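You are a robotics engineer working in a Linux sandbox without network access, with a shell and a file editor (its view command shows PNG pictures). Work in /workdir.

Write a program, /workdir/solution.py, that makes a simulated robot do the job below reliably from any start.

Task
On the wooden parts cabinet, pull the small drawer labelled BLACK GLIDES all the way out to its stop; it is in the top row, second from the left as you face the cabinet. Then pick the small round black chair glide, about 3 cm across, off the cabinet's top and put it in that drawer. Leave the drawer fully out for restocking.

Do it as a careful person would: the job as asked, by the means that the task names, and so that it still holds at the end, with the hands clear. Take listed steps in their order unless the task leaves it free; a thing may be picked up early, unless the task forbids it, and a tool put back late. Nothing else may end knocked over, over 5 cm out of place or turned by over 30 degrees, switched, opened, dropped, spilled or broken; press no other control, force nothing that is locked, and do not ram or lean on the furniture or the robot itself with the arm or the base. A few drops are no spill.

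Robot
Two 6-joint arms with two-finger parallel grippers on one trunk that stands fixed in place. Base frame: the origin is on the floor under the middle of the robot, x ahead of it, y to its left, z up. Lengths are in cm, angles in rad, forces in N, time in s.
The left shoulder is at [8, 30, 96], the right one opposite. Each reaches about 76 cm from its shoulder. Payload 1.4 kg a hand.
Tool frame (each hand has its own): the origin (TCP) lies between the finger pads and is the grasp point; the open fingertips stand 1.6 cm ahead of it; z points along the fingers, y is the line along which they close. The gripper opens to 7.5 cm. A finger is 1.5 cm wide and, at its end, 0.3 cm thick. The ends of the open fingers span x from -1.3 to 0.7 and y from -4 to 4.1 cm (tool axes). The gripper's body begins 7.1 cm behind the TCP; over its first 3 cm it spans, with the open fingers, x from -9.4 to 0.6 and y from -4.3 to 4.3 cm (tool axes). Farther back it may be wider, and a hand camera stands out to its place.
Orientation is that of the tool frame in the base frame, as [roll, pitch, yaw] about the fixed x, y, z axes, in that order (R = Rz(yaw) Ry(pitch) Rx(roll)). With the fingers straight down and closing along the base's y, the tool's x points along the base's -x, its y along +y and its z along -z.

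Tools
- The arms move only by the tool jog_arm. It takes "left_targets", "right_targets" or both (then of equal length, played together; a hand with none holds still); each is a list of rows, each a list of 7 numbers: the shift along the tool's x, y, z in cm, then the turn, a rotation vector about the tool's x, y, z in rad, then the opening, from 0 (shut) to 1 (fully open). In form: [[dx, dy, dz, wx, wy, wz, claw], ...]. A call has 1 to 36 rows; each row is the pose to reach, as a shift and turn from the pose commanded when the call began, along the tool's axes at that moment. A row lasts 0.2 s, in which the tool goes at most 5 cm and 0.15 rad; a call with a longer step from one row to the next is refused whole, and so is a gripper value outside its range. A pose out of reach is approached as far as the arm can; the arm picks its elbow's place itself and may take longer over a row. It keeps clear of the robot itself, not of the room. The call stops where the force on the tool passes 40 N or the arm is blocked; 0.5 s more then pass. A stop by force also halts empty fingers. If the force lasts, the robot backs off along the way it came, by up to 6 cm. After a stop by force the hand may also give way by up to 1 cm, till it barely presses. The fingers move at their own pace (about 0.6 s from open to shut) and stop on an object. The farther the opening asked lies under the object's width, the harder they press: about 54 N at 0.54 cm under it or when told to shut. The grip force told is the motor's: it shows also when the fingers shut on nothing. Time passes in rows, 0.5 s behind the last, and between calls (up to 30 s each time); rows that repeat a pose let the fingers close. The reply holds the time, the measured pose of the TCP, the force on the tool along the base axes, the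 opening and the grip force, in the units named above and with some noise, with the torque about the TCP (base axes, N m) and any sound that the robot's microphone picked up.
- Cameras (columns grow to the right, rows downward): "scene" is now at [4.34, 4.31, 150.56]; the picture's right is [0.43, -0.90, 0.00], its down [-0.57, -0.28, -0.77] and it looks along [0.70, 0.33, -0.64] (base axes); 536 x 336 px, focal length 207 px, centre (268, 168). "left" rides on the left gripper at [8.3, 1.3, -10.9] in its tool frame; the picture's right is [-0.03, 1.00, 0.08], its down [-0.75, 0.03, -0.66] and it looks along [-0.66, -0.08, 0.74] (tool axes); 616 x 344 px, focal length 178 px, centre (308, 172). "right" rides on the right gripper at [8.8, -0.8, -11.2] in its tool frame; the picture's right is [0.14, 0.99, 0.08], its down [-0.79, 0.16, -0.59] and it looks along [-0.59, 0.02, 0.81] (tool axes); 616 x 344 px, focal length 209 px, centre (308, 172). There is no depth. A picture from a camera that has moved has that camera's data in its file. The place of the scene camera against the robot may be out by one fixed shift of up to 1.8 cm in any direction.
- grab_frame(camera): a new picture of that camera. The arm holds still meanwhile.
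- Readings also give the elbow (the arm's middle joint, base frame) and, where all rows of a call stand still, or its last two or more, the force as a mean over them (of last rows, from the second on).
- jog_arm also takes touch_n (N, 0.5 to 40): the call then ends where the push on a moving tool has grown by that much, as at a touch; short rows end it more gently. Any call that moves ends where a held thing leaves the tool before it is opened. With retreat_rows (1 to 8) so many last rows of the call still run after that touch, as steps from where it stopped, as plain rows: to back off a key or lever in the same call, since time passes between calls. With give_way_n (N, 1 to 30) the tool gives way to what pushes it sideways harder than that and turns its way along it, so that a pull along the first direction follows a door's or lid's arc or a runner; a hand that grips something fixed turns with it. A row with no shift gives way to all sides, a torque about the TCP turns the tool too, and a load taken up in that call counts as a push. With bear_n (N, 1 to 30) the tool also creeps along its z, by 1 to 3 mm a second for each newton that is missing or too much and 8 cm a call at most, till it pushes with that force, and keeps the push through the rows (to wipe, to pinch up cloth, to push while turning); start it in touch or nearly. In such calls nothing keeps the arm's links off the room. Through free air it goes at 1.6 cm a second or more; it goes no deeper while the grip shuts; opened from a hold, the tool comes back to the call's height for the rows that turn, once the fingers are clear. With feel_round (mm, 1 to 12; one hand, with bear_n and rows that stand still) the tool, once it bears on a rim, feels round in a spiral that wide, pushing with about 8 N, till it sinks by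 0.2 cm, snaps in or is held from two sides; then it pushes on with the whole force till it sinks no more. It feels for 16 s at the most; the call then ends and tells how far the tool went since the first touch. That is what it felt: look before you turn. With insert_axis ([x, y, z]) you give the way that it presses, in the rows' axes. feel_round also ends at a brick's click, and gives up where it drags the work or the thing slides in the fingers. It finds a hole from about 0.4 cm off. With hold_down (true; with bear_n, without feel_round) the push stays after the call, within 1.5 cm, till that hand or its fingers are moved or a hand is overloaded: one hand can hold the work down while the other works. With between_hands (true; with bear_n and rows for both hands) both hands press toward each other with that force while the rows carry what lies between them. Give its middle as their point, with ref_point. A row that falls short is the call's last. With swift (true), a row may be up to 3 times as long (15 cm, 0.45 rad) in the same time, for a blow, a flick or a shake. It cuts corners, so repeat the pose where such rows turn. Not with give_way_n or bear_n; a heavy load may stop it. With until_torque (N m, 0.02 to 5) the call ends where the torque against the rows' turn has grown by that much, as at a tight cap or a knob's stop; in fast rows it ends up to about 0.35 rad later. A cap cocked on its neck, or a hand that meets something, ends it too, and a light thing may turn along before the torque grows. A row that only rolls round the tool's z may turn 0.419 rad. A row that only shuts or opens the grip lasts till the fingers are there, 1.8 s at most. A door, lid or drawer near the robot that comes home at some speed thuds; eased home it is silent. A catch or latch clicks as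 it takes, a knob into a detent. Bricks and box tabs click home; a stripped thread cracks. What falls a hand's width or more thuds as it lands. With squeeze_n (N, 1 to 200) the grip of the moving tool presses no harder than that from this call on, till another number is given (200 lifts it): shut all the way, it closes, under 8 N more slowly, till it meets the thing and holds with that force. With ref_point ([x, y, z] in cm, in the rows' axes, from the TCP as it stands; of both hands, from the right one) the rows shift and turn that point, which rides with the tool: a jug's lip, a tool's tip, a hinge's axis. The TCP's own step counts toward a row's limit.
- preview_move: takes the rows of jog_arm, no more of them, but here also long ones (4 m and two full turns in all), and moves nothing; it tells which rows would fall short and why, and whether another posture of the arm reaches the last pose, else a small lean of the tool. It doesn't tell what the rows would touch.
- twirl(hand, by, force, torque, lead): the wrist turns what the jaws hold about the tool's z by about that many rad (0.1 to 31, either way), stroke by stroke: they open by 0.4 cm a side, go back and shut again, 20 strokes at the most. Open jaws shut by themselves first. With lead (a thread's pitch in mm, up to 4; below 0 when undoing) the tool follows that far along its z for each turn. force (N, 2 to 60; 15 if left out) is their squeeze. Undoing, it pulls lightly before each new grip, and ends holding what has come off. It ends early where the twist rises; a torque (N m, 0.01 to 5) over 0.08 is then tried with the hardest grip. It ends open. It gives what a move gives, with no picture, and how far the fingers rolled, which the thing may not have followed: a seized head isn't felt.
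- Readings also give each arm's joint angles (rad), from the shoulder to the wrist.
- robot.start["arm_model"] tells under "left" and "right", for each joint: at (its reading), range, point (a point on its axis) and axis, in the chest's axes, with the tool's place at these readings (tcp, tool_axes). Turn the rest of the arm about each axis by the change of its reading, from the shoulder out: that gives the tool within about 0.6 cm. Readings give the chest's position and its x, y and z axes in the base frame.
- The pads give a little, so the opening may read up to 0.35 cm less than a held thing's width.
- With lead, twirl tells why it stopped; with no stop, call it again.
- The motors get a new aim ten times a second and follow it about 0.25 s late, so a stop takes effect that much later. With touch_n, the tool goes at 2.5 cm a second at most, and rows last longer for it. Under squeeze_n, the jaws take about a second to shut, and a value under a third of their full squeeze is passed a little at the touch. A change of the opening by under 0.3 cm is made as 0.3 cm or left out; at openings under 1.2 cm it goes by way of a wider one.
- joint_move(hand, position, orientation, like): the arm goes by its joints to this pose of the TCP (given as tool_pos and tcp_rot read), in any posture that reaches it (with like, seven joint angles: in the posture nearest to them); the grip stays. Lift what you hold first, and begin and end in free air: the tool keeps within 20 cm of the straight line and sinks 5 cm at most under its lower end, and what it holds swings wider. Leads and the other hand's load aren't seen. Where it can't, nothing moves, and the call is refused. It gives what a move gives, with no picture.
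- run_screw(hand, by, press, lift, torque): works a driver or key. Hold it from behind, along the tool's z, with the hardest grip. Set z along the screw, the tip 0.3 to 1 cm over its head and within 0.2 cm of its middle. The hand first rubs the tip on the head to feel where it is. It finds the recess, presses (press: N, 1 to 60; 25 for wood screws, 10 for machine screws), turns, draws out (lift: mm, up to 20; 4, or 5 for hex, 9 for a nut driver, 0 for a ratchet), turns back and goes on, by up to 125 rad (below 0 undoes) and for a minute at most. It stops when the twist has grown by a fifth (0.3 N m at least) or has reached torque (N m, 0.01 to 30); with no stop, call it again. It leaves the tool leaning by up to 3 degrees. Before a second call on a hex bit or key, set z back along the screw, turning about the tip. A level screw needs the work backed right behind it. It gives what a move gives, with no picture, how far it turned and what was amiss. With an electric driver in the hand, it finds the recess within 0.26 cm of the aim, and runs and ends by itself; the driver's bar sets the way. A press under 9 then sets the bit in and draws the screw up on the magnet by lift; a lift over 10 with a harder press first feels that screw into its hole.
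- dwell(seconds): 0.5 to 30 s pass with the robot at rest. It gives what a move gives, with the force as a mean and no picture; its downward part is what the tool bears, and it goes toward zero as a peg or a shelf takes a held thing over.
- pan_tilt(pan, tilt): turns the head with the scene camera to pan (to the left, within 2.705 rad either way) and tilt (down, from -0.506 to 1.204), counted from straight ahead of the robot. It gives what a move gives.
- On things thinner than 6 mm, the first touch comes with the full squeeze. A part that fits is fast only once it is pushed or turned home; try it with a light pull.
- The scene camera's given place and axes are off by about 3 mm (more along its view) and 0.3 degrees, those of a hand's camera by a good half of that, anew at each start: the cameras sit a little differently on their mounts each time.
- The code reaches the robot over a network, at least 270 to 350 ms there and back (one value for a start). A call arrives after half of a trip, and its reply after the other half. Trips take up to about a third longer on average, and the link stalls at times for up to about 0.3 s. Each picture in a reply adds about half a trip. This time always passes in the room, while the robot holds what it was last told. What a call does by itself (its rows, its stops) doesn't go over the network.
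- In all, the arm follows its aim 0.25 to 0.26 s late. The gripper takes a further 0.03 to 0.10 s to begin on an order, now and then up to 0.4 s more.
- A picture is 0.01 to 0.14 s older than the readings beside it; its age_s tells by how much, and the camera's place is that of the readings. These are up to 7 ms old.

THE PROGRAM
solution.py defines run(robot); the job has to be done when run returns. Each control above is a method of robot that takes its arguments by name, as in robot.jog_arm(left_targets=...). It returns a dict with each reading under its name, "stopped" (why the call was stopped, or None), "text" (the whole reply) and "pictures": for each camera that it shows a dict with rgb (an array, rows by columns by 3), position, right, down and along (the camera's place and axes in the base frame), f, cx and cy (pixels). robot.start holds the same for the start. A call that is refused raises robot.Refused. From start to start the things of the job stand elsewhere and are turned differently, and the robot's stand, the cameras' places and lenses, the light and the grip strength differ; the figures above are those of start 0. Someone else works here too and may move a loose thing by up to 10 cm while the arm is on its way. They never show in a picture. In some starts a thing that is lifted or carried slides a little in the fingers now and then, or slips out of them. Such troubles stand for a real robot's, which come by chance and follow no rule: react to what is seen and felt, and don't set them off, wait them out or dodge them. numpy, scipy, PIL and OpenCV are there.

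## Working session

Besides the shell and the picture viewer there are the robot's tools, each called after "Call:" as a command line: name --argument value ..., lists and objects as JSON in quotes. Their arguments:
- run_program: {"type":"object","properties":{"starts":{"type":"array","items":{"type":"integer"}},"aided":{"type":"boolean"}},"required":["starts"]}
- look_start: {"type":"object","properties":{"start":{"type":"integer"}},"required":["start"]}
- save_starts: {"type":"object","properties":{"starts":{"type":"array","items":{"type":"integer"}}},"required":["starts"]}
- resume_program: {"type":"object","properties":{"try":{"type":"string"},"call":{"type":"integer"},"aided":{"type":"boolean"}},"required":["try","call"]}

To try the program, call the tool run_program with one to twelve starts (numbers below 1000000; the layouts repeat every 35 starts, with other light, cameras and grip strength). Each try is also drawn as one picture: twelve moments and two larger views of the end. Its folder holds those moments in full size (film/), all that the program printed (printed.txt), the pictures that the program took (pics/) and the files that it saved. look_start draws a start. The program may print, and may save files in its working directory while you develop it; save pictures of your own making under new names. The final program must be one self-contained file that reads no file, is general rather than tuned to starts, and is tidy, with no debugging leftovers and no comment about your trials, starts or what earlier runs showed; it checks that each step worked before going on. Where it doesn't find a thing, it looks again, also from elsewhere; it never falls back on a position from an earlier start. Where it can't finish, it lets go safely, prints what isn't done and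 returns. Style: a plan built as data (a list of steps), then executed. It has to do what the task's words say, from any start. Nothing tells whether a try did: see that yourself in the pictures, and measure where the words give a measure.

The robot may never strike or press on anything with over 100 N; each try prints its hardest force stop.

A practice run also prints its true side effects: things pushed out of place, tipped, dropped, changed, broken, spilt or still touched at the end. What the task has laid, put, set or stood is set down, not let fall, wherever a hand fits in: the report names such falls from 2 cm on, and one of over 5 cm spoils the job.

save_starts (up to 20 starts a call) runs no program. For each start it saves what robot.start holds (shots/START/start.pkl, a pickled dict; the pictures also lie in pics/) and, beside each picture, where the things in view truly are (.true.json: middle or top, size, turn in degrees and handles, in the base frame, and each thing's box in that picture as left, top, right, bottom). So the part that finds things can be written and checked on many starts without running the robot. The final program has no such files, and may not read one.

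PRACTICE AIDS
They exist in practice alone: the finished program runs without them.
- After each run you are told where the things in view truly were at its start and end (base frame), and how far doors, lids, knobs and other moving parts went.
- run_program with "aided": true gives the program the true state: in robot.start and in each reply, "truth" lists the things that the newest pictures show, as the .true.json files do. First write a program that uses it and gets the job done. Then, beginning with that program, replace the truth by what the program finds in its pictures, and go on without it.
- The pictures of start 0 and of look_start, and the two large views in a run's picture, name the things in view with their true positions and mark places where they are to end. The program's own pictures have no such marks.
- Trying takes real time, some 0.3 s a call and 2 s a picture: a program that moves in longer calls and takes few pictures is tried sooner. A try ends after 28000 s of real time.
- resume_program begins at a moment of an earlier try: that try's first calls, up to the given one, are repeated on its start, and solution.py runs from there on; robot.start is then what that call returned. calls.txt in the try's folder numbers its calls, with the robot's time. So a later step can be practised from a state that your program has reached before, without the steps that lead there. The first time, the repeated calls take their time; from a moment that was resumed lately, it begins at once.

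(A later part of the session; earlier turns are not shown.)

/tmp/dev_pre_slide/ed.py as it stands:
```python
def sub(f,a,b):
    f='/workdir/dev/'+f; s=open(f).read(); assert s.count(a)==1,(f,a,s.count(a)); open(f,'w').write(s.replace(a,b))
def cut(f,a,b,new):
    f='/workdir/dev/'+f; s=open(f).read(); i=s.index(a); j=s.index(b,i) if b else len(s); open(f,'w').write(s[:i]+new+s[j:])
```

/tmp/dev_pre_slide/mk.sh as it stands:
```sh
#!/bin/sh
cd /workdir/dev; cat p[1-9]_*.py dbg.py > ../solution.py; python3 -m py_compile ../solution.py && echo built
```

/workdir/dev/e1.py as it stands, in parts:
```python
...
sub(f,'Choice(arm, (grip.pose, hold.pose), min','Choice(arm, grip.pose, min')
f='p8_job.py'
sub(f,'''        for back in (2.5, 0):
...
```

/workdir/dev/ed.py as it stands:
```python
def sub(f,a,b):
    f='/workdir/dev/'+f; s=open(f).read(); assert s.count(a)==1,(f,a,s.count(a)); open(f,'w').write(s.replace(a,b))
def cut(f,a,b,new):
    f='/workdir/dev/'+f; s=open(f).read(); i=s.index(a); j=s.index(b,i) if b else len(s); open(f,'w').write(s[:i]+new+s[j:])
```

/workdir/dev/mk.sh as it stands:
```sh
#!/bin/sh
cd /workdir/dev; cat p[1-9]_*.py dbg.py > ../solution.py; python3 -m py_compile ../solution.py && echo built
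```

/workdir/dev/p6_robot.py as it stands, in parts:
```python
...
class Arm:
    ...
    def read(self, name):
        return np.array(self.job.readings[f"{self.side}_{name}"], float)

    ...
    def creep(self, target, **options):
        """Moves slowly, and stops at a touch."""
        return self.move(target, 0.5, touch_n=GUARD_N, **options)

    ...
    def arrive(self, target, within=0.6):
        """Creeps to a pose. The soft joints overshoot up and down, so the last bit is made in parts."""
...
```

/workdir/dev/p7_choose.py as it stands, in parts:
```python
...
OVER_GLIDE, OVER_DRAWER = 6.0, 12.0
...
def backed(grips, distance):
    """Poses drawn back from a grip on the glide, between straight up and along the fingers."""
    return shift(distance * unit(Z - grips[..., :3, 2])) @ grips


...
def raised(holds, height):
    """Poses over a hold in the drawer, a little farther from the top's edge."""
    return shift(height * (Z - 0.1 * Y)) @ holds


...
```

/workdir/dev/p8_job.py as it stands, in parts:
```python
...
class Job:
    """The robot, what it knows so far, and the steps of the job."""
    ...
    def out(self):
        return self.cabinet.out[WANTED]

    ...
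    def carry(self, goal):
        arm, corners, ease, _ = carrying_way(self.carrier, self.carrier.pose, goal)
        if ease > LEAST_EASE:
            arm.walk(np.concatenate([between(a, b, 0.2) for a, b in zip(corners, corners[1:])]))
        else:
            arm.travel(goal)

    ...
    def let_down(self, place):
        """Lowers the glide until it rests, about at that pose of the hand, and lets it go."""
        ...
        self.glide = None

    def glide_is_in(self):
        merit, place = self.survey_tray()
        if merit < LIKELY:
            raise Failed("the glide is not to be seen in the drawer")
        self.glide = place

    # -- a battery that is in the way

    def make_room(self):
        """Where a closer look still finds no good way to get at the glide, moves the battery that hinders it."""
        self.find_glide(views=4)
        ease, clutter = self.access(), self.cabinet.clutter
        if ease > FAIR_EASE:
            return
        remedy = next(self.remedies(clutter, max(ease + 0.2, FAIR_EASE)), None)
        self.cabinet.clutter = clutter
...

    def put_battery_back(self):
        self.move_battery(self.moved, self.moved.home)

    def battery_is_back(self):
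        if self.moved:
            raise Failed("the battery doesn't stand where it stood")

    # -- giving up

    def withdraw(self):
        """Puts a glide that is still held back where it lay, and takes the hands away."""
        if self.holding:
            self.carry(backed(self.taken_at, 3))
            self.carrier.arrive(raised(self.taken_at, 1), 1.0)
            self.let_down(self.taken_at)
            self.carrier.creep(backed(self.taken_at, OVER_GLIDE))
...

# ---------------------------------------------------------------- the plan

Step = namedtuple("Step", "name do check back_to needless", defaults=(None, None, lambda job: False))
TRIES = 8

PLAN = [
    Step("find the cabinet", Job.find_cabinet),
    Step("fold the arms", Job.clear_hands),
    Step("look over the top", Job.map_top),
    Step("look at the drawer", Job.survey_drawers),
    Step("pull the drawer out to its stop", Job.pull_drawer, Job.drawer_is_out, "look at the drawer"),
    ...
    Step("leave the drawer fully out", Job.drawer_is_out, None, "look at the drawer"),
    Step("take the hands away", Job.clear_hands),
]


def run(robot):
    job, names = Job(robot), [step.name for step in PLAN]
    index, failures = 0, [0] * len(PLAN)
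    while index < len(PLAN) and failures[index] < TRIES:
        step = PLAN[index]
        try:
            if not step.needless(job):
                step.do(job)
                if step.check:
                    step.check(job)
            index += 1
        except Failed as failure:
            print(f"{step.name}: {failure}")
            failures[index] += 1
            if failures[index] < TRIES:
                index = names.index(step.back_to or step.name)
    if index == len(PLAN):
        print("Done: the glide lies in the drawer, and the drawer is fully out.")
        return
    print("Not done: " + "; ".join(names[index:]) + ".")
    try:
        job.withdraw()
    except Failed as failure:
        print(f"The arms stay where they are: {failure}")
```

```bash
cd /workdir/dev; ls ../runs | tail -8; for s in 85 155; do echo "--- $s"; grep -B14 -A4 "FAILED" ../runs/028_start$s/log.txt | grep -v "camera there" | cut -c1-170; done
```

```text
027_start15
027_start50
027_start85
028_start120
028_start15
028_start155
028_start50
028_start85
--- 85
 279.3   jog l 3  [-25.91,-38.05,3.3] lag [0.1,0.2,0.1] F [-1,-1,2] w 0.0 
 287.6   jog l 35  [-14.38,13.42,8.96] lag [-0.3,-0.2,0.4] F [-0,-4,-1] w 0.0 
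 287.6 LOOK 16 l q 1.0 d [0.05,-0.01,-0.29] [-0.3,-0,-0] dq [-3.5,0.8,0.7] out 16.4
 287.6 GLIDE 16 [-11.79,17.04,-0.02] 0.88
 290.5   jog l 5 T [-13.41,14.7,7.01] lag [-0.1,-0.2,0.6] F [-0,-4,-0] w 0.0 
 290.5 GLIDE 17 [-11.83,17.07,0.02] 0.87
 293.3   jog l 6 T [-12.97,15.78,4.47] lag [-0.1,-0.3,0.3] F [-1,-9,-2] w 0.0 
 294.9   jog l 3  [-12.51,16.83,4.35] lag [-0,-0.1,0.6] F [-1,-14,-3] w 0.0 
 296.2   jog l 2  [-12.57,16.86,3.21] lag [-0,0.2,-0.2] F [-0,-0,0] w 0.0 
 297.3   jog l 1  [-12.58,16.62,3.23] lag [-0,0.3,-0.4] F [1,11,1] w 0.0 
 298.4   jog l 1  [-12.59,16.58,3.19] lag [-0,0.3,-0.7] F [-0,-5,-2] w 0.0 
 299.5   jog l 1  [-12.57,16.47,3.26] lag [-0,0.2,-0.8] F [-2,-2,-2] w 0.0 
 300.6   jog l 1  [-12.59,16.42,4.03] lag [-0,0.1,-0.3] F [-1,-4,-2] w 0.0 
 301.8   jog l 1  [-12.55,16.45,4.52] lag [-0,-0.1,0.4] F [-1,-16,-3] w 0.0 
 301.8 FAILED 0 the left hand was held up 0.9 cm from its aim
 301.8 == find the glide find_glide
 308.3   jog l 24  [-24.33,-2.46,15.09] lag [-0.2,0.3,-0.4] F [-2,6,2] w 0.0 
 310.3   jog l 3  [-24.27,-2.63,14.98] lag [-0.1,0.1,-0.5] F [1,1,0] w 7.51 
--- 155
 297.7   jog l 3  [-25.38,0.3,13.14] lag [-0.2,-0.1,0.2] F [2,-4,-3] w 0.0 
 304.1   jog l 27  [-13.59,13.19,9.01] lag [-0.3,-0.2,0.3] F [-1,-13,-5] w 0.0 
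 304.1 LOOK 17 l q 0.99 d [0.07,-0.03,-0.23] [-0.2,-0,-0.1] dq [-3.8,0.7,0.5] out 16.4
 304.1 GLIDE 17 [-11.83,17,-0.03] 0.83
 307.1   jog l 5 T [-12.94,14.25,6.64] lag [-0.3,-0.4,0.2] F [-2,-10,-3] w 0.0 
 307.1 GLIDE 18 [-11.8,17.06,0.06] 0.83
 309.9   jog l 6 T [-12.39,15.49,4.68] lag [-0.1,-0.3,0.4] F [-0,-8,-1] w 0.0 
 311.4   jog l 3  [-12.22,16.47,4.39] lag [-0.1,-0.1,0.6] F [-1,-10,-2] w 0.0 
 312.9   jog l 2  [-12.24,16.51,3.28] lag [-0.1,0.2,-0.1] F [-0,7,2] w 0.0 
 314.0   jog l 1  [-12.27,16.34,3.26] lag [-0.1,0.3,-0.4] F [0,10,1] w 0.0 
 315.1   jog l 1  [-12.27,16.21,3.25] lag [-0.2,0.2,-0.6] F [-1,1,0] w 0.0 
 316.2   jog l 1  [-12.26,16.22,3.36] lag [-0.2,0.2,-0.8] F [-0,7,0] w 0.0 
 317.2   jog l 1  [-12.26,16.01,3.57] lag [-0.2,-0,-0.8] F [-0,-3,-2] w 0.0 
 318.3   jog l 1  [-12.26,16.15,5.3] lag [-0.2,-0.1,0.9] F [-1,-9,-1] w 0.0 
 318.3 FAILED 0 the left hand was held up 1.6 cm from its aim
 318.3 == find the glide find_glide
 325.3   jog l 26  [-26.23,-5.23,19.26] lag [-0,0.3,-0.5] F [-4,8,5] w 0.0 
 327.3   jog l 3  [-26.21,-5.32,19.18] lag [-0,0.2,-0.5] F [0,0,-2] w 7.5 
```

```bash
cd /workdir/dev; mkdir -p bak/c28; cp p[1-9]_*.py bak/c28/; python3 - <<'E'
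from ed import *
cut('p8_job.py','    # -- giving up','# ---------------------------------------------------------------- the plan','')
s=open('p8_job.py').read()
s=s.replace('''stood")

# ---------------------------------------------------------------- the plan''','''stood")


# ---------------------------------------------------------------- the plan''')
open('p8_job.py','w').write(s)
sub('p8_job.py','''    # -- a battery that is in the way
''','''    def return_glide(self):
        self.carry(backed(self.taken_at, 3))
        self.carrier.arrive(raised(self.taken_at, 1), 1.0)
        self.let_down(self.taken_at)
        self.carrier.creep(backed(self.taken_at, OVER_GLIDE))

    # -- a battery that is in the way
''')
cut('p8_job.py','''    Step("take the hands away", Job.clear_hands),
]''',None,'''    Step("take the hands away", Job.clear_hands),
]

# Where the plan can't be finished, each of these steps is tried on its own.
RETREAT = [
    Step("put the glide back on the top", Job.return_glide, None, None, lambda job: not job.holding),
    Step("put back what was moved", Job.put_battery_back, Job.battery_is_back, None, lambda job: not job.moved),
    Step("take the hands away", Job.clear_hands, None, None, lambda job: not job.cabinet),
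]


def execute(job, steps):
    """Does the steps in their order, going back where one fails. Gives the names of those left undone."""
    names, failures, index = [step.name for step in steps], [0] * len(steps), 0
    while index < len(steps) and failures[index] < TRIES:
        step = steps[index]
        try:
            if not step.needless(job):
                step.do(job)
                if step.check:
                    step.check(job)
            index += 1
        except Failed as failure:
            print(f"{step.name}: {failure}")
            failures[index] += 1
            if failures[index] < TRIES:
                index = names.index(step.back_to or step.name)
    return names[index:]


def run(robot):
    job = Job(robot)
    undone = execute(job, PLAN)
    if not undone:
        print("Done: the glide lies in the drawer, and the drawer is fully out.")
        return
    for step in RETREAT:
        left = execute(job, [step])
        undone = [name for name in undone if name != step.name] + left
    print("Not done: " + "; ".join(undone) + ".")
''')
E
./mk.sh; tail -75 p8_job.py | head -30
```

```text
built
            arm.relax()
            now = shift((arm.pose - start)[:3, 3] * [1, 1, 0]) @ start
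            self.moved = battery._replace(now=now) if apart(now, home) > 2 else None
            arm.grip(GLIDE_OPENING)
            arm.creep(backed(now, OVER_GLIDE))

    def put_battery_back(self):
        self.move_battery(self.moved, self.moved.home)

    def battery_is_back(self):
        if self.moved:
            raise Failed("the battery doesn't stand where it stood")


# ---------------------------------------------------------------- the plan

Step = namedtuple("Step", "name do check back_to needless", defaults=(None, None, lambda job: False))
TRIES = 8

PLAN = [
    Step("find the cabinet", Job.find_cabinet),
    Step("fold the arms", Job.clear_hands),
    Step("look over the top", Job.map_top),
    Step("look at the drawer", Job.survey_drawers),
    Step("pull the drawer out to its stop", Job.pull_drawer, Job.drawer_is_out, "look at the drawer"),
    Step("find the glide", Job.find_glide, None, None, lambda job: job.taken),
    Step("make room for the hand", Job.make_room, None, "find the glide",
         lambda job: job.taken or job.moved or easiest(job.transfers()).ease > FAIR_EASE),
    Step("draw the glide within reach", Job.slide_glide, Job.glide_is_handy, "find the glide",
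         lambda job: job.taken or job.lies_well()),
```

Call:
run_program --starts '[1062,1074,1078,1081,1083,1060,1050,1051,1052,1053,1054,1055]'

```text
start 1062: the program ran to its end; ended at 232 s after 81 calls; force stops 0; side effects: none; picture: runs/029_start1062/film.png
truly, at the start (base frame, cm): black glides drawer middle [69.5, -15.6, 87.3], slid to 0.0 (shut 0.0, open 16.4); felt glide middle [74.9, 0.5, 96.2], turned -11.0 degrees; battery charger middle [37.8, -51.9, 98.3], turned -131.0 degrees; beech plugs eight drawer middle [32.9, -57.9, 87.3], slid to 0.0 (shut 0.0, open 16.4); beige glides drawer middle [42.0, -47.3, 87.3], slid to 0.0 (shut 0.0, open 16.4); battery charger lead middle [46.8, -62.0, 100.5]; beech keys fifty drawer middle [32.9, -57.9, 78.8], slid to 0.0 (shut 0.0, open 16.4); beech keys forty drawer middle [42.0, -47.3, 78.8], slid to 0.0 (shut 0.0, open 16.4); grey glides drawer middle [48.9, -34.7, 87.3], slid to 3.04 (shut 0.0, open 16.4); speaker battery middle [52.5, -29.9, 100.4], turned -131.0 degrees; beech shims three drawer middle [30.8, -56.1, 70.3], slid to 2.75 (shut 0.0, open 16.4); three millimetre beech shim middle [27.1, -52.9, 68.4], turned -134.0 degrees; beech knobs thirty drawer middle [42.0, -47.3, 70.3], slid to 0.0 (shut 0.0, open 16.4); beech plugs sixteen drawer middle [51.2, -36.7, 78.8], slid to 0.0 (shut 0.0, open 16.4); beech knobs twenty-five drawer middle [51.2, -36.7, 70.3], slid to 0.0 (shut 0.0, open 16.4); oak plugs fourteen drawer middle [32.9, -57.9, 61.8], slid to 0.0 (shut 0.0, open 16.4)
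truly, at the end (base frame, cm): black glides drawer middle [57.1, -4.8, 87.3], slid to 16.39 (shut 0.0, open 16.4); felt glide middle [55.3, -4.5, 86.1], turned -16.0 degrees; cab a top [57.9, -5.5, 85.3], turned -131.0 degrees; battery charger middle [37.8, -51.9, 98.3], turned -131.0 degrees; battery charger power switch middle [34.0, -56.3, 100.2], turned to 0.0 degrees (shut 0.0, open 90.0); beige glides drawer middle [42.0, -47.3, 87.3], slid to 0.0 (shut 0.0, open 16.4); beech plugs eight drawer middle [32.9, -57.9, 87.3], slid to 0.0 (shut 0.0, open 16.4); grey glides drawer middle [48.9, -34.7, 87.3], slid to 3.04 (shut 0.0, open 16.4); speaker battery middle [52.5, -29.9, 100.4], turned -131.0 degrees; beech keys forty drawer middle [42.0, -47.3, 78.8], slid to 0.0 (shut 0.0, open 16.4); beech keys fifty drawer middle [32.9, -57.9, 78.8], slid to 0.0 (shut 0.0, open 16.4); three millimetre beech shim middle [27.1, -52.9, 68.4], turned -134.0 degrees; beech plugs sixteen drawer middle [51.2, -36.7, 78.8], slid to 0.0 (shut 0.0, open 16.4); beech shims three drawer middle [30.8, -56.1, 70.3], slid to 2.75 (shut 0.0, open 16.4); beech knobs thirty drawer middle [42.0, -47.3, 70.3], slid to 0.0 (shut 0.0, open 16.4); three millimetre beech shim middle [31.5, -56.6, 68.4], turned -134.0 degrees
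truly, parts that move: black glides drawer slides from 0 (shut) to 164 (open) mm: 0 at the start, 0 to 164 on the way, 163.9 at the end; beech plugs eight drawer slides from 0 (shut) to 164 (open) mm: 0 at the start, 0 to 0 on the way, 0 at the end; beige glides drawer slides from 0 (shut) to 164 (open) mm: 0 at the start, 0 to 0 on the way, 0 at the end; beech keys fifty drawer slides from 0 (shut) to 164 (open) mm: 0 at the start, 0 to 0 on the way, 0 at the end; beech keys forty drawer slides from 0 (shut) to 164 (open) mm: 0 at the start, 0 to 0 on the way, 0 at the end; grey glides drawer slides from 0 (shut) to 164 (open) mm: 30.4 at the start, 30.4 to 30.4 on the way, 30.4 at the end; beech shims three drawer slides from 0 (shut) to 164 (open) mm: 27.5 at the start, 27.5 to 27.5 on the way, 27.5 at the end; beech knobs thirty drawer slides from 0 (shut) to 164 (open) mm: 0 at the start, 0 to 0 on the way, 0 at the end
Done: the glide lies in the drawer, and the drawer is fully out.

start 1074: the program ran to its end; ended at 338 s after 100 calls; force stops 0; side effects: none; picture: runs/029_start1074/film.png
truly, at the start (base frame, cm): black glides drawer middle [51.7, 35.7, 87.2], slid to 0.0 (shut 0.0, open 16.4); felt glide middle [52.6, 55.4, 96.1], turned -2.0 degrees; white glides drawer middle [42.7, 46.5, 87.2], slid to 0.0 (shut 0.0, open 16.4); beech plugs ten drawer middle [42.7, 46.5, 78.7], slid to 0.0 (shut 0.0, open 16.4); speaker battery middle [58.2, 38.0, 100.3], turned -31.0 degrees; beech keys sixty drawer middle [42.7, 46.5, 70.2], slid to 0.0 (shut 0.0, open 16.4); beech plugs twelve drawer middle [51.7, 35.7, 78.7], slid to 0.0 (shut 0.0, open 16.4); beech keys seventy drawer middle [51.7, 35.7, 70.2], slid to 0.0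 (shut 0.0, open 16.4); brown glides drawer middle [60.6, 24.9, 87.2], slid to 0.0 (shut 0.0, open 16.4)
truly, at the end (base frame, cm): black glides drawer middle [39.0, 25.2, 87.2], slid to 16.4 (shut 0.0, open 16.4); felt glide middle [35.7, 23.7, 86.0], turned -94.0 degrees; cab a top [39.8, 25.9, 85.2], turned -50.0 degrees; white glides drawer middle [42.7, 46.5, 87.2], slid to 0.0 (shut 0.0, open 16.4); beech plugs ten drawer middle [42.7, 46.5, 78.7], slid to 0.0 (shut 0.0, open 16.4); beech plugs twelve drawer middle [51.7, 35.7, 78.7], slid to 0.0 (shut 0.0, open 16.4); beech keys sixty drawer middle [42.7, 46.5, 70.2], slid to 0.0 (shut 0.0, open 16.4); speaker battery middle [58.2, 38.0, 100.3], turned -31.0 degrees
truly, parts that move: black glides drawer slides from 0 (shut) to 164 (open) mm: 0 at the start, 0 to 164 on the way, 164 at the end; white glides drawer slides from 0 (shut) to 164 (open) mm: 0 at the start, 0 to 0 on the way, 0 at the end; beech plugs ten drawer slides from 0 (shut) to 164 (open) mm: 0 at the start, 0 to 0 on the way, 0 at the end; beech keys sixty drawer slides from 0 (shut) to 164 (open) mm: 0 at the start, 0 to 0 on the way, 0 at the end; beech plugs twelve drawer slides from 0 (shut) to 164 (open) mm: 0 at the start, 0 to 0 on the way, 0 at the end; beech keys seventy drawer slides from 0 (shut) to 164 (open) mm: 0 at the start, 0 to 0 on the way, 0 at the end; brown glides drawer slides from 0 (shut) to 164 (open) mm: 0 at the start, 0 to 0 on the way, 0 at the end; workshop light switch turns from 0 (shut) to 60 (open) degrees: 60 at the start, 60 to 60 on the way, 60 at the end
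Done: the glide lies in the drawer, and the drawer is fully out.

start 1078: the program ran to its end; ended at 217 s after 79 calls; force stops 0; side effects: none; picture: runs/029_start1078/film.png
truly, at the start (base frame, cm): black glides drawer middle [74.2, 34.2, 86.9], slid to 0.0 (shut 0.0, open 16.4); felt glide middle [65.6, 47.9, 95.8], turned -91.0 degrees; white glides drawer middle [61.5, 40.9, 86.9], slid to 2.97 (shut 0.0, open 16.4); speaker battery middle [62.0, 36.1, 100.0], turned -48.0 degrees; beech plugs ten drawer middle [63.4, 43.2, 78.4], slid to 0.0 (shut 0.0, open 16.4); beech keys sixty drawer middle [63.4, 43.2, 69.9], slid to 0.0 (shut 0.0, open 16.4); beech plugs twelve drawer middle [72.4, 32.1, 78.4], slid to 2.71 (shut 0.0, open 16.4); beech shims six drawer middle [63.4, 43.2, 61.4], slid to 0.0 (shut 0.0, open 16.4)
truly, at the end (base frame, cm): black glides drawer middle [63.6, 21.6, 86.9], slid to 16.4 (shut 0.0, open 16.4); felt glide middle [64.1, 17.0, 85.7], turned -81.0 degrees; cab a top [64.3, 22.4, 84.9], turned -40.0 degrees
truly, parts that move: black glides drawer slides from 0 (shut) to 164 (open) mm: 0 at the start, 0 to 164 on the way, 164 at the end; white glides drawer slides from 0 (shut) to 164 (open) mm: 29.7 at the start, 29.7 to 29.7 on the way, 29.7 at the end; beech plugs ten drawer slides from 0 (shut) to 164 (open) mm: 0 at the start, 0 to 0 on the way, 0 at the end; beech keys sixty drawer slides from 0 (shut) to 164 (open) mm: 0 at the start, 0 to 0 on the way, 0 at the end; beech plugs twelve drawer slides from 0 (shut) to 164 (open) mm: 27.1 at the start, 27.1 to 27.1 on the way, 27.1 at the end; beech shims six drawer slides from 0 (shut) to 164 (open) mm: 0 at the start, 0 to 0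 on the way, 0 at the end; brown glides drawer slides from 0 (shut) to 164 (open) mm: 0 at the start, 0 to 0 on the way, 0 at the end; beech keys seventy drawer slides from 0 (shut) to 164 (open) mm: 30.4 at the start, 30.4 to 30.4 on the way, 30.4 at the end
pick the glide up: the glide no longer lies where it was seen
Done: the glide lies in the drawer, and the drawer is fully out.

start 1081: the program ran to its end; ended at 235 s after 82 calls; force stops 0; side effects: none; picture: runs/029_start1081/film.png
truly, at the start (base frame, cm): black glides drawer middle [69.8, -13.9, 87.6], slid to 3.14 (shut 0.0, open 16.4); felt glide middle [65.0, 7.0, 96.6], turned -106.0 degrees; speaker battery middle [59.9, -27.0, 100.8], turned -93.0 degrees; speaker battery middle [58.5, -39.9, 100.8], turned -96.0 degrees; speaker battery middle [61.2, -14.0, 100.8], turned -90.0 degrees; beech plugs sixteen drawer middle [67.1, -41.8, 79.1], slid to 2.97 (shut 0.0, open 16.4); brown glides drawer middle [71.5, -28.2, 87.6], slid to 0.0 (shut 0.0, open 16.4); grey glides drawer middle [70.0, -42.1, 87.6], slid to 0.0 (shut 0.0, open 16.4); beech plugs fourteen drawer middle [71.5, -28.2, 79.1], slid to 0.0 (shut 0.0, open 16.4); size sixteen beech plug middle [72.4, -39.8, 78.0], turned -91.0 degrees; beech knobs twenty drawer middle [71.5, -28.2, 70.6], slid to 0.0 (shut 0.0, open 16.4); beech knobs twenty-five drawer middle [70.0, -42.1, 70.6], slid to 0.0 (shut 0.0, open 16.4); beech plugs twelve drawer middle [72.9, -14.2, 79.1], slid to 0.0 (shut 0.0, open 16.4); beige glides drawer middle [68.6, -56.0, 87.6], slid to 0.0 (shut 0.0, open 16.4); beech keys forty drawer middle [68.6, -56.0, 79.1], slid to 0.0 (shut 0.0, open 16.4); beech keys seventy drawer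 middle [72.9, -14.2, 70.6], slid to 0.0 (shut 0.0, open 16.4)
truly, at the end (base frame, cm): black glides drawer middle [56.6, -12.6, 87.6], slid to 16.36 (shut 0.0, open 16.4); felt glide middle [54.3, -10.7, 86.5], turned -65.0 degrees; cab a top [57.7, -12.7, 85.6], turned -96.0 degrees; speaker battery middle [58.5, -39.9, 100.8], turned -96.0 degrees; speaker battery middle [59.9, -27.0, 100.8], turned -93.0 degrees
truly, parts that move: black glides drawer slides from 0 (shut) to 164 (open) mm: 31.4 at the start, 31.3 to 164 on the way, 163.6 at the end; beech plugs sixteen drawer slides from 0 (shut) to 164 (open) mm: 29.7 at the start, 29.7 to 29.7 on the way, 29.7 at the end; brown glides drawer slides from 0 (shut) to 164 (open) mm: 0 at the start, 0 to 0 on the way, 0 at the end; grey glides drawer slides from 0 (shut) to 164 (open) mm: 0 at the start, 0 to 0 on the way, 0 at the end; beech plugs fourteen drawer slides from 0 (shut) to 164 (open) mm: 0 at the start, 0 to 0 on the way, 0 at the end; beech knobs twenty drawer slides from 0 (shut) to 164 (open) mm: 0 at the start, 0 to 0 on the way, 0 at the end; beech knobs twenty-five drawer slides from 0 (shut) to 164 (open) mm: 0 at the start, 0 to 0 on the way, 0 at the end; beech plugs twelve drawer slides from 0 (shut) to 164 (open) mm: 0 at the start, 0 to 0 on the way, 0 at the end
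Done: the glide lies in the drawer, and the drawer is fully out.

start 1083: the program ran to its end; ended at 156 s after 61 calls; force stops 0; side effects: none; picture: runs/029_start1083/film.png
truly, at the start (base frame, cm): black glides drawer middle [56.6, 8.9, 86.7], slid to 0.0 (shut 0.0, open 16.4); felt glide middle [45.1, 24.8, 95.6], turned -99.0 degrees; white glides drawer middle [44.8, 17.2, 86.7], slid to 3.19 (shut 0.0, open 16.4); beech plugs ten drawer middle [47.2, 19.3, 78.2], slid to 0.0 (shut 0.0, open 16.4); beech keys sixty drawer middle [47.2, 19.3, 69.7], slid to 0.0 (shut 0.0, open 16.4); speaker battery middle [49.2, 15.0, 99.9], turned -3.0 degrees; speaker battery middle [66.1, -7.0, 99.9], turned -48.0 degrees; beech plugs fourteen drawer middle [63.6, -3.6, 78.2], slid to 3.06 (shut 0.0, open 16.4); beech shims six drawer middle [47.2, 19.3, 61.2], slid to 0.0 (shut 0.0, open 16.4); speaker battery middle [57.4, 2.7, 99.9], turned -45.0 degrees; brown glides drawer middle [65.9, -1.5, 86.7], slid to 0.0 (shut 0.0, open 16.4); size twelve beech plug middle [56.5, 12.2, 77.1], turned -43.0 degrees; grey glides drawer middle [75.3, -12.0, 86.7], slid to 0.0 (shut 0.0, open 16.4); beech plugs twelve drawer middle [54.4, 6.9, 78.2], slid to 2.89 (shut 0.0, open 16.4); beech plugs sixteen drawer middle [75.3, -12.0, 78.2], slid to 0.0 (shut 0.0, open 16.4); size fourteen beech plug middle [65.7, 1.6, 77.1], turned -43.0 degrees
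truly, at the end (base frame, cm): black glides drawer middle [44.4, -2.1, 86.7], slid to 16.4 (shut 0.0, open 16.4); felt glide middle [45.1, 24.8, 95.6], turned -99.0 degrees; cab a top [45.1, -1.4, 84.8], turned -48.0 degrees; white glides drawer middle [44.8, 17.2, 86.7], slid to 3.19 (shut 0.0, open 16.4); speaker battery middle [49.2, 15.0, 99.9], turned -3.0 degrees; beech plugs ten drawer middle [47.2, 19.3, 78.2], slid to 0.0 (shut 0.0, open 16.4); beech keys sixty drawer middle [47.2, 19.3, 69.7], slid to 0.0 (shut 0.0, open 16.4); speaker battery middle [57.4, 2.7, 99.9], turned -45.0 degrees
truly, parts that move: black glides drawer slides from 0 (shut) to 164 (open) mm: 0 at the start, 0 to 164 on the way, 164 at the end; white glides drawer slides from 0 (shut) to 164 (open) mm: 31.9 at the start, 31.9 to 31.9 on the way, 31.9 at the end; beech plugs ten drawer slides from 0 (shut) to 164 (open) mm: 0 at the start, 0 to 0 on the way, 0 at the end; beech keys sixty drawer slides from 0 (shut) to 164 (open) mm: 0 at the start, 0 to 0 on the way, 0 at the end; beech plugs fourteen drawer slides from 0 (shut) to 164 (open) mm: 30.6 at the start, 30.6 to 30.6 on the way, 30.6 at the end; beech shims six drawer slides from 0 (shut) to 164 (open) mm: 0 at the start, 0 to 0 on the way, 0 at the end; brown glides drawer slides from 0 (shut) to 164 (open) mm: 0 at the start, 0 to 0 on the way, 0 at the end; grey glides drawer slides from 0 (shut) to 164 (open) mm: 0 at the start, 0 to 0 on the way, 0 at the end
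find the glide: the right arm was stopped on its way
find the glide: the right arm was stopped on its way
find the glide: the right arm was stopped on its way
find the glide: the right arm was stopped on its way
find the glide: the right arm was stopped on its way
find the glide: the right arm was stopped on its way
find the glide: the right arm was stopped on its way
find the glide: the right arm was stopped on its way
take the hands away: the right arm was stopped on its way
take the hands away: the right arm was stopped on its way
take the hands away: the right arm was stopped on its way
take the hands away: the right arm was stopped on its way
take the hands away: the right arm was stopped on its way
take the hands away: the right arm was stopped on its way
take the hands away: the right arm was stopped on its way
take the hands away: the right arm was stopped on its way
Not done: find the glide; make room for the hand; draw the glide within reach; pick the glide up; carry the glide to the drawer; set the glide down in it; leave the drawer fully out; take the hands away.

start 1060: the program ran to its end; ended at 226 s after 78 calls; force stops 0; side effects: none; picture: runs/029_start1060/film.png
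truly, at the start (base frame, cm): black glides drawer middle [65.7, 7.9, 86.7], slid to 0.0 (shut 0.0, open 16.4); felt glide middle [59.4, 13.7, 95.6], turned 103.0 degrees; white glides drawer middle [56.5, 18.4, 86.7], slid to 0.0 (shut 0.0, open 16.4); beech plugs ten drawer middle [54.2, 16.4, 78.2], slid to 3.06 (shut 0.0, open 16.4); size ten beech plug middle [56.4, 21.6, 77.1], turned -44.0 degrees; beech keys sixty drawer middle [54.6, 16.8, 69.7], slid to 2.52 (shut 0.0, open 16.4); speaker battery middle [68.2, -8.6, 99.9], turned -46.0 degrees; beech shims six drawer middle [56.5, 18.4, 61.2], slid to 0.0 (shut 0.0, open 16.4); speaker battery middle [59.6, 3.3, 99.9], turned -7.0 degrees; speaker battery middle [76.8, -18.3, 99.9], turned -49.0 degrees; size twelve beech plug middle [65.6, 11.1, 77.1], turned -44.0 degrees; beech plugs twelve drawer middle [63.4, 5.9, 78.2], slid to 3.05 (shut 0.0, open 16.4); size sixteen oak plug middle [50.7, 16.5, 51.6], turned -48.0 degrees; brown glides drawer middle [75.0, -2.7, 86.7], slid to 0.0 (shut 0.0, open 16.4)
truly, at the end (base frame, cm): black glides drawer middle [53.4, -2.9, 86.7], slid to 16.4 (shut 0.0, open 16.4); felt glide middle [51.3, -7.0, 85.5], turned 59.0 degrees; cab a top [54.2, -2.2, 84.7], turned -49.0 degrees; white glides drawer middle [56.5, 18.4, 86.7], slid to 0.0 (shut 0.0, open 16.4)
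truly, parts that move: black glides drawer slides from 0 (shut) to 164 (open) mm: 0 at the start, 0 to 164 on the way, 164 at the end; white glides drawer slides from 0 (shut) to 164 (open) mm: 0 at the start, 0 to 0 on the way, 0 at the end; beech plugs ten drawer slides from 0 (shut) to 164 (open) mm: 30.6 at the start, 30.6 to 30.6 on the way, 30.6 at the end; beech keys sixty drawer slides from 0 (shut) to 164 (open) mm: 25.2 at the start, 25.2 to 25.2 on the way, 25.2 at the end; beech shims six drawer slides from 0 (shut) to 164 (open) mm: 0 at the start, 0 to 0 on the way, 0 at the end; beech plugs twelve drawer slides from 0 (shut) to 164 (open) mm: 30.5 at the start, 30.5 to 30.5 on the way, 30.5 at the end; brown glides drawer slides from 0 (shut) to 164 (open) mm: 0 at the start, 0 to 0 on the way, 0 at the end; beech plugs fourteen drawer slides from 0 (shut) to 164 (open) mm: 0 at the start, 0 to 0 on the way, 0 at the end
Done: the glide lies in the drawer, and the drawer is fully out.

start 1050: the program ran to its end; ended at 201 s after 72 calls; force stops 0; side effects: none; picture: runs/029_start1050/film.png
truly, at the start (base frame, cm): black glides drawer middle [74.4, 23.0, 87.4], slid to 0.0 (shut 0.0, open 16.4); felt glide middle [60.8, 37.2, 96.4], turned -119.0 degrees; white glides drawer middle [65.7, 33.9, 87.4], slid to 0.0 (shut 0.0, open 16.4); beech plugs ten drawer middle [65.7, 33.9, 78.9], slid to 0.0 (shut 0.0, open 16.4); beech keys sixty drawer middle [65.7, 33.9, 70.4], slid to 0.0 (shut 0.0, open 16.4); beech shims six drawer middle [65.7, 33.9, 61.9], slid to 0.0 (shut 0.0, open 16.4)
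truly, at the end (base frame, cm): black glides drawer middle [61.6, 12.7, 87.4], slid to 16.39 (shut 0.0, open 16.4); felt glide middle [59.4, 9.3, 86.3], turned -175.0 degrees; cab a top [62.4, 13.4, 85.4], turned -51.0 degrees
truly, parts that move: black glides drawer slides from 0 (shut) to 164 (open) mm: 0 at the start, 0 to 164 on the way, 163.9 at the end; white glides drawer slides from 0 (shut) to 164 (open) mm: 0 at the start, 0 to 0 on the way, 0 at the end; beech plugs ten drawer slides from 0 (shut) to 164 (open) mm: 0 at the start, 0 to 0 on the way, 0 at the end; beech keys sixty drawer slides from 0 (shut) to 164 (open) mm: 0 at the start, 0 to 0 on the way, 0 at the end; beech shims six drawer slides from 0 (shut) to 164 (open) mm: 0 at the start, 0 to 0 on the way, 0 at the end; workshop light switch turns from 0 (shut) to 60 (open) degrees: 60 at the start, 60 to 60 on the way, 60 at the end; beech plugs twelve drawer slides from 0 (shut) to 164 (open) mm: 0 at the start, 0 to 0 on the way, 0 at the end; brown glides drawer slides from 0 (shut) to 164 (open) mm: 0 at the start, 0 to 0 on the way, 0 at the end
Done: the glide lies in the drawer, and the drawer is fully out.

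start 1051: the program ran to its end; ended at 198 s after 72 calls; force stops 0; side effects: none; picture: runs/029_start1051/film.png
truly, at the start (base frame, cm): black glides drawer middle [66.8, 32.3, 88.3], slid to 2.57 (shut 0.0, open 16.4); felt glide middle [60.5, 40.4, 97.2], turned -37.0 degrees; white glides drawer middle [58.0, 43.2, 88.3], slid to 2.58 (shut 0.0, open 16.4); beech plugs ten drawer middle [60.0, 44.8, 79.8], slid to 0.0 (shut 0.0, open 16.4); beech keys sixty drawer middle [60.0, 44.8, 71.3], slid to 0.0 (shut 0.0, open 16.4); beech plugs twelve drawer middle [66.7, 32.2, 79.8], slid to 2.69 (shut 0.0, open 16.4); beech shims six drawer middle [57.7, 42.9, 62.8], slid to 2.96 (shut 0.0, open 16.4); speaker battery middle [68.2, 32.0, 101.4], turned -84.0 degrees; beech keys seventy drawer middle [68.8, 33.9, 71.3], slid to 0.0 (shut 0.0, open 16.4)
truly, at the end (base frame, cm): black glides drawer middle [56.1, 23.6, 88.3], slid to 16.4 (shut 0.0, open 16.4); felt glide middle [53.2, 21.6, 87.1], turned -94.0 degrees; cab a top [56.9, 24.3, 86.3], turned -51.0 degrees; white glides drawer middle [58.0, 43.2, 88.3], slid to 2.58 (shut 0.0, open 16.4)
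truly, parts that move: black glides drawer slides from 0 (shut) to 164 (open) mm: 25.7 at the start, 25.7 to 164 on the way, 164 at the end; white glides drawer slides from 0 (shut) to 164 (open) mm: 25.8 at the start, 25.8 to 25.8 on the way, 25.8 at the end; beech plugs ten drawer slides from 0 (shut) to 164 (open) mm: 0 at the start, 0 to 0 on the way, 0 at the end; beech keys sixty drawer slides from 0 (shut) to 164 (open) mm: 0 at the start, 0 to 0 on the way, 0 at the end; beech plugs twelve drawer slides from 0 (shut) to 164 (open) mm: 26.9 at the start, 26.9 to 26.9 on the way, 26.9 at the end; beech shims six drawer slides from 0 (shut) to 164 (open) mm: 29.6 at the start, 29.6 to 29.6 on the way, 29.6 at the end; beech keys seventy drawer slides from 0 (shut) to 164 (open) mm: 0 at the start, 0 to 0 on the way, 0 at the end; brown glides drawer slides from 0 (shut) to 164 (open) mm: 27.9 at the start, 27.9 to 27.9 on the way, 27.9 at the end
Done: the glide lies in the drawer, and the drawer is fully out.

start 1052: the program ran to its end; ended at 217 s after 77 calls; force stops 0; side effects: none; picture: runs/029_start1052/film.png
truly, at the start (base frame, cm): black glides drawer middle [73.5, 5.3, 88.3], slid to 2.57 (shut 0.0, open 16.4); felt glide middle [62.5, 9.4, 97.1], turned 25.0 degrees; white glides drawer middle [66.3, 17.5, 88.3], slid to 0.0 (shut 0.0, open 16.4); beech plugs ten drawer middle [66.3, 17.5, 79.8], slid to 0.0 (shut 0.0, open 16.4); beech keys sixty drawer middle [66.3, 17.5, 71.3], slid to 0.0 (shut 0.0, open 16.4); beech shims six drawer middle [66.3, 17.5, 62.8], slid to 0.0 (shut 0.0, open 16.4); six millimetre beech shim middle [66.9, 18.2, 61.1], turned -53.0 degrees; beech plugs twelve drawer middle [75.4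, 6.9, 79.8], slid to 0.0 (shut 0.0, open 16.4); speaker battery middle [77.5, -9.7, 101.4], turned -46.0 degrees
truly, at the end (base frame, cm): black glides drawer middle [63.0, -3.8, 88.3], slid to 16.4 (shut 0.0, open 16.4); felt glide middle [60.8, -4.6, 87.0], turned 26.0 degrees; cab a top [63.8, -3.1, 86.3], turned -49.0 degrees
truly, parts that move: black glides drawer slides from 0 (shut) to 164 (open) mm: 25.7 at the start, 25.7 to 164 on the way, 164 at the end; white glides drawer slides from 0 (shut) to 164 (open) mm: 0 at the start, 0 to 0 on the way, 0 at the end; beech plugs ten drawer slides from 0 (shut) to 164 (open) mm: 0 at the start, 0 to 0 on the way, 0 at the end; beech keys sixty drawer slides from 0 (shut) to 164 (open) mm: 0 at the start, 0 to 0 on the way, 0 at the end; beech shims six drawer slides from 0 (shut) to 164 (open) mm: 0 at the start, 0 to 0 on the way, 0 at the end; beech plugs twelve drawer slides from 0 (shut) to 164 (open) mm: 0 at the start, 0 to 0 on the way, 0 at the end; brown glides drawer slides from 0 (shut) to 164 (open) mm: 0 at the start, 0 to 0 on the way, 0 at the end; beech plugs fourteen drawer slides from 0 (shut) to 164 (open) mm: 0 at the start, 0 to 0 on the way, 0 at the end
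Done: the glide lies in the drawer, and the drawer is fully out.

start 1053: the program ran to its end; ended at 209 s after 70 calls; force stops 0; side effects: none; picture: runs/029_start1053/film.png
truly, at the start (base frame, cm): black glides drawer middle [62.8, -2.7, 87.3], slid to 2.57 (shut 0.0, open 16.4); felt glide middle [60.6, 10.5, 96.3], turned -157.0 degrees; grey glides drawer middle [66.1, -30.7, 87.3], slid to 0.0 (shut 0.0, open 16.4); speaker battery middle [62.4, -21.7, 100.5], turned -89.0 degrees; beech plugs sixteen drawer middle [66.1, -30.7, 78.8], slid to 0.0 (shut 0.0, open 16.4); brown glides drawer middle [65.8, -16.7, 87.3], slid to -0.0 (shut 0.0, open 16.4); beige glides drawer middle [66.5, -44.7, 87.3], slid to 0.0 (shut 0.0, open 16.4); beech plugs fourteen drawer middle [65.8, -16.7, 78.8], slid to 0.0 (shut 0.0, open 16.4); white glides drawer middle [65.1, 11.3, 87.3], slid to 0.0 (shut 0.0, open 16.4); beech keys forty drawer middle [66.5, -44.7, 78.8], slid to 0.0 (shut 0.0, open 16.4); beech knobs twenty-five drawer middle [66.1, -30.7, 70.3], slid to 0.0 (shut 0.0, open 16.4); speaker battery middle [62.1, -8.7, 100.5], turned -86.0 degrees; beech plugs ten drawer middle [65.1, 11.3, 78.8], slid to 0.0 (shut 0.0, open 16.4); battery charger middle [65.8, -50.4, 98.5], turned -89.0 degrees; beech knobs twenty drawer middle [65.8, -16.7, 70.3], slid to 0.0 (shut 0.0, open 16.4); speaker battery middle [58.6, 2.9, 100.5], turned -117.0 degrees
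truly, at the end (base frame, cm): black glides drawer middle [49.0, -3.1, 87.3], slid to 16.39 (shut 0.0, open 16.4); felt glide middle [45.2, -3.9, 86.2], turned -146.0 degrees; cab a top [50.0, -3.0, 85.3], turned -89.0 degrees
truly, parts that move: black glides drawer slides from 0 (shut) to 164 (open) mm: 25.7 at the start, 25.7 to 164 on the way, 163.9 at the end; grey glides drawer slides from 0 (shut) to 164 (open) mm: 0 at the start, 0 to 0 on the way, 0 at the end; beech plugs sixteen drawer slides from 0 (shut) to 164 (open) mm: 0 at the start, 0 to 0 on the way, 0 at the end; brown glides drawer slides from 0 (shut) to 164 (open) mm: -0 at the start, -0 to -0 on the way, -0 at the end; beige glides drawer slides from 0 (shut) to 164 (open) mm: 0 at the start, 0 to 0 on the way, 0 at the end; beech plugs fourteen drawer slides from 0 (shut) to 164 (open) mm: 0 at the start, 0 to 0 on the way, 0 at the end; white glides drawer slides from 0 (shut) to 164 (open) mm: 0 at the start, 0 to 0 on the way, 0 at the end; beech keys forty drawer slides from 0 (shut) to 164 (open) mm: 0 at the start, 0 to 0 on the way, 0 at the end
Done: the glide lies in the drawer, and the drawer is fully out.

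start 1054: the program ran to its end; ended at 236 s after 84 calls; force stops 0; side effects: none; picture: runs/029_start1054/film.png
truly, at the start (base frame, cm): black glides drawer middle [70.3, 31.6, 87.1], slid to 2.89 (shut 0.0, open 16.4); felt glide middle [61.4, 42.1, 96.0], turned -126.0 degrees; white glides drawer middle [62.2, 43.4, 87.1], slid to 0.0 (shut 0.0, open 16.4); beech plugs ten drawer middle [62.2, 43.4, 78.6], slid to 0.0 (shut 0.0, open 16.4); speaker battery middle [65.1, 24.7, 100.3], turned -38.0 degrees; beech keys sixty drawer middle [62.2, 43.4, 70.1], slid to 0.0 (shut 0.0, open 16.4); six millimetre beech shim middle [56.7, 37.6, 60.0], turned -47.0 degrees; beech shims six drawer middle [60.1, 41.1, 61.6], slid to 3.09 (shut 0.0, open 16.4); beech plugs twelve drawer middle [72.3, 33.6, 78.6], slid to 0.0 (shut 0.0, open 16.4)
truly, at the end (base frame, cm): black glides drawer middle [61.0, 21.8, 87.1], slid to 16.4 (shut 0.0, open 16.4); felt glide middle [58.2, 20.0, 85.9], turned -151.0 degrees; cab a top [61.7, 22.6, 85.2], turned -44.0 degrees
truly, parts that move: black glides drawer slides from 0 (shut) to 164 (open) mm: 28.9 at the start, 28.9 to 164 on the way, 164 at the end; white glides drawer slides from 0 (shut) to 164 (open) mm: 0 at the start, 0 to 0 on the way, 0 at the end; beech plugs ten drawer slides from 0 (shut) to 164 (open) mm: 0 at the start, 0 to 0 on the way, 0 at the end; beech keys sixty drawer slides from 0 (shut) to 164 (open) mm: 0 at the start, 0 to 0 on the way, 0 at the end; beech shims six drawer slides from 0 (shut) to 164 (open) mm: 30.9 at the start, 30.9 to 30.9 on the way, 30.9 at the end; beech plugs twelve drawer slides from 0 (shut) to 164 (open) mm: 0 at the start, 0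 to 0 on the way, 0 at the end; brown glides drawer slides from 0 (shut) to 164 (open) mm: 0 at the start, 0 to 0 on the way, 0 at the end; workshop light switch turns from 0 (shut) to 60 (open) degrees: 60 at the start, 60 to 60 on the way, 60 at the end
pick the glide up: the glide no longer lies where it was seen
Done: the glide lies in the drawer, and the drawer is fully out.

start 1055: the program ran to its end; ended at 675 s after 251 calls; force stops 0; side effects: none; picture: runs/029_start1055/film.png
truly, at the start (base frame, cm): black glides drawer middle [59.4, 16.3, 86.6], slid to 3.03 (shut 0.0, open 16.4); felt glide middle [41.1, 19.4, 95.5], turned 34.0 degrees; white glides drawer middle [45.7, 20.7, 86.6], slid to 0.0 (shut 0.0, open 16.4); speaker battery middle [52.0, 13.9, 99.8], turned -40.0 degrees; beech plugs ten drawer middle [45.7, 20.7, 78.1], slid to 0.0 (shut 0.0, open 16.4); speaker battery middle [64.1, 15.4, 99.8], turned -2.0 degrees; beech plugs twelve drawer middle [59.7, 19.3, 78.1], slid to 0.0 (shut 0.0, open 16.4); beech keys sixty drawer middle [45.7, 20.7, 69.6], slid to 0.0 (shut 0.0, open 16.4); workshop light switch middle [75.9, 31.2, 115.4], turned to 60.0 degrees (shut 0.0, open 60.0); brown glides drawer middle [73.6, 18.0, 86.6], slid to 0.0 (shut 0.0, open 16.4); beech keys seventy drawer middle [59.7, 19.3, 69.6], slid to 0.0 (shut 0.0, open 16.4); speaker battery middle [77.1, 14.2, 99.8], turned -5.0 degrees; beech shims six drawer middle [45.7, 20.7, 61.1], slid to 0.0 (shut 0.0, open 16.4); beech plugs fourteen drawer middle [73.6, 18.0, 78.1], slid to 0.0 (shut 0.0, open 16.4); six millimetre beech shim middle [45.7, 21.6, 59.4], turned -9.0 degrees
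truly, at the end (base frame, cm): black glides drawer middle [58.1, 3.0, 86.6], slid to 16.4 (shut 0.0, open 16.4); felt glide middle [60.7, -3.2, 85.4], turned 84.0 degrees; cab a top [58.2, 4.0, 84.6], turned -5.0 degrees; white glides drawer middle [45.7, 20.7, 86.6], slid to 0.0 (shut 0.0, open 16.4); beech plugs ten drawer middle [45.7, 20.7, 78.1], slid to 0.0 (shut 0.0, open 16.4); speaker battery middle [52.0, 13.9, 99.8], turned -40.0 degrees; beech keys sixty drawer middle [45.7, 20.7, 69.6], slid to 0.0 (shut 0.0, open 16.4)
truly, parts that move: black glides drawer slides from 0 (shut) to 164 (open) mm: 30.3 at the start, 30.3 to 164 on the way, 164 at the end; white glides drawer slides from 0 (shut) to 164 (open) mm: 0 at the start, 0 to 0 on the way, 0 at the end; beech plugs ten drawer slides from 0 (shut) to 164 (open) mm: 0 at the start, 0 to 0 on the way, 0 at the end; beech plugs twelve drawer slides from 0 (shut) to 164 (open) mm: 0 at the start, 0 to 0 on the way, 0 at the end; beech keys sixty drawer slides from 0 (shut) to 164 (open) mm: 0 at the start, 0 to 0 on the way, 0 at the end; workshop light switch turns from 0 (shut) to 60 (open) degrees: 60 at the start, 60 to 60 on the way, 60 at the end; brown glides drawer slides from 0 (shut) to 164 (open) mm: 0 at the start, 0 to 0 on the way, 0 at the end; beech keys seventy drawer slides from 0 (shut) to 164 (open) mm: 0 at the start, 0 to 0 on the way, 0 at the end
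pick the glide up: the glide no longer lies where it was seen
find the glide: jog_arm was refused: row 1 steps farther than a row can; nothing moved
find the glide: jog_arm was refused: row 1 steps farther than a row can; nothing moved
find the glide: jog_arm was refused: row 1 steps farther than a row can; nothing moved
find the glide: jog_arm was refused: row 1 steps farther than a row can; nothing moved
find the glide: the left arm was stopped on its way
set the glide down in it: the left arm was stopped on its way
leave the drawer fully out: the left arm was stopped on its way
Done: the glide lies in the drawer, and the drawer is fully out.
```

```bash
cd /workdir/dev; grep -B16 -A14 -m1 "FAILED" ../runs/029_start1083/log.txt | cut -c1-260; echo; tail -5 ../runs/029_start1083/log.txt | cut -c1-260
```

```text
  99.1   jog r 11  [0.09,-15.19,-8.51] lag [0.2,0.8,0.1] F [1,9,0] w 2.12 
 100.5   jog r 3  [0.08,-16.07,-8.53] lag [0.1,0.8,0.1] F [2,8,0] w 2.12 
 102.0   jog r 3  [0.1,-16.78,-8.52] lag [0.1,0.8,0.1] F [-1,7,0] w 2.12 
 103.5   jog r 3  [0.09,-17.45,-8.53] lag [0.1,1,0.1] F [0,11,1] w 2.12 
 104.9   jog r 3  [0.1,-17.52,-8.58] lag [0.2,1.7,0.1] F [-1,21,-3] w 2.12 
 106.2   jog r 2  [0.09,-17.45,-8.55] lag [0.1,0.6,0.1] F [1,6,-0] w 2.12 
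 108.3   jog r 3  [0.07,-17.42,-8.54] lag [0.1,0.6,0.1] F [-1,0,0] w 4.0 
 110.3   jog r 6 T [1.28,-19.7,-7.89] lag [0,0.2,-0.2] F [-0,2,-3] w 4.0 
 110.3 == check drawer_is_out
 110.3 CHOOSE bring its camera there [('l',1,1.01),('r',1,0.88)] -> r [-1.2,-26.5,0] z[-0.07,0.69,-0.72] y[-1,-0.03,0.07]
 123.5   jog r 21  [-1.19,-26.64,-0.34] lag [0.1,-0.1,-0.3] F [1,-0,-3] w 4.0 
 125.2   jog r 3  [-1.25,-26.63,-0.22] lag [0,-0.1,-0.2] F [2,-2,-2] w 7.5 
 125.2 LOOK 7 r q 0.95 d [-0.05,0.05,0.07] [0.2,0,-0.2] dq [-2,0.5,0.8] out 16.28
 125.2 == find the glide find_glide
 125.2 CHOOSE bring its camera there [('l',1,1.32),('r',1,0.41)] -> l [-17.5,4.1,20.9] z[0.42,0.44,-0.79] y[0.83,0.17,0.53]
 130.2   jog r 16  [2.33,-34.28,2.03] lag [0.3,9,-2.5] F [-0,1,-2] w 7.5  right hand out of reach,approached as far as the arm can: row 9 (row 9: the arm would meet the robot's body; short by 1.0 cm and 0.052 rad)
 130.2 FAILED 0 the right arm was stopped on its way
 130.2 == find the glide find_glide
 130.2 CHOOSE bring its camera there [('l',1,1.28),('r',1,0.35)] -> l [-17.1,4.3,20.2] z[0.43,0.42,-0.8] y[0.84,0.16,0.53]
 132.4   jog r 9  [2.44,-34.46,2.07] lag [3.9,16.7,-6.3] F [-1,1,-2] w 7.5  right hand out of reach,approached as far as the arm can: row 2 (row 2: the arm would meet the robot's body; short by 1.1 cm and 0.052 rad)
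 132.4 FAILED 1 the right arm was stopped on its way
 132.4 == find the glide find_glide
 132.4 CHOOSE bring its camera there [('l',1,1.26),('r',0.99,0.31)] -> l [-18.2,3.9,21.3] z[0.43,0.46,-0.78] y[0.82,0.17,0.55]
 134.5   jog r 9  [2.44,-34.46,2.07] lag [9.7,21.9,-11.1] F [0,1,-2] w 7.5  right hand out of reach,approached as far as the arm can: row 2 (row 2: the arm would meet the robot's body; short by 1.3 cm and 0.052 rad)
 134.5 FAILED 2 the right arm was stopped on its way
 134.5 == find the glide find_glide
 134.5 CHOOSE bring its camera there [('l',1,1.31),('r',1,0.16)] -> l [-17.8,4.3,21.1] z[0.43,0.43,-0.79] y[0.82,0.17,0.54]
 136.7   jog r 9  [2.44,-34.46,2.07] lag [16.8,23.9,-16.6] F [-0,1,-2] w 7.5  right hand out of reach,approached as far as the arm can: row 2 (row 2: the arm would meet the robot's body; short by 1.3 cm and 0.052 rad)
 136.7 FAILED 3 the right arm was stopped on its way
 136.7 == find the glide find_glide
 136.7 CHOOSE bring its camera there [('l',1,1.31),('r',1,0.29)] -> l [-17.8,3.7,21.3] z[0.44,0.43,-0.79] y[0.84,0.12,0.53]

 150.5   jog r 8  [2.68,-35.65,2.56] lag [15.1,-21.5,-35.2] F [-1,0,-2] w 7.5  right hand out of reach,approached as far as the arm can: row 2 (row 2: the arm would meet the robot's body; short by 1.4 cm and 0.052 rad)
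 151.8   jog r 8  [2.86,-35.77,2.57] lag [7.4,-22.2,-33.9] F [-1,1,-2] w 7.5  right hand out of reach,approached as far as the arm can: row 2 (row 2: the arm would meet the robot's body; short by 1.4 cm and 0.052 rad)
 153.1   jog r 7  [2.89,-35.83,2.63] lag [0,-20.2,-32.5] F [-1,0,-2] w 7.5  right hand out of reach,approached as far as the arm can: row 2 (row 2: the arm would meet the robot's body; short by 1.2 cm and 0.052 rad)
 154.4   jog r 7  [2.82,-35.92,2.62] lag [-6.4,-16,-31.4] F [-0,-0,-3] w 7.5  right hand out of reach,approached as far as the arm can: row 2 (row 2: the arm would meet the robot's body; short by 1.1 cm and 0.052 rad)
 155.7   jog r 7  [2.82,-35.92,2.62] lag [-11.2,-10,-31] F [0,-0,-3] w 7.5  right hand out of reach,approached as far as the arm can: row 2 (row 2: the arm would meet the robot's body; short by 1.3 cm and 0.052 rad)
```

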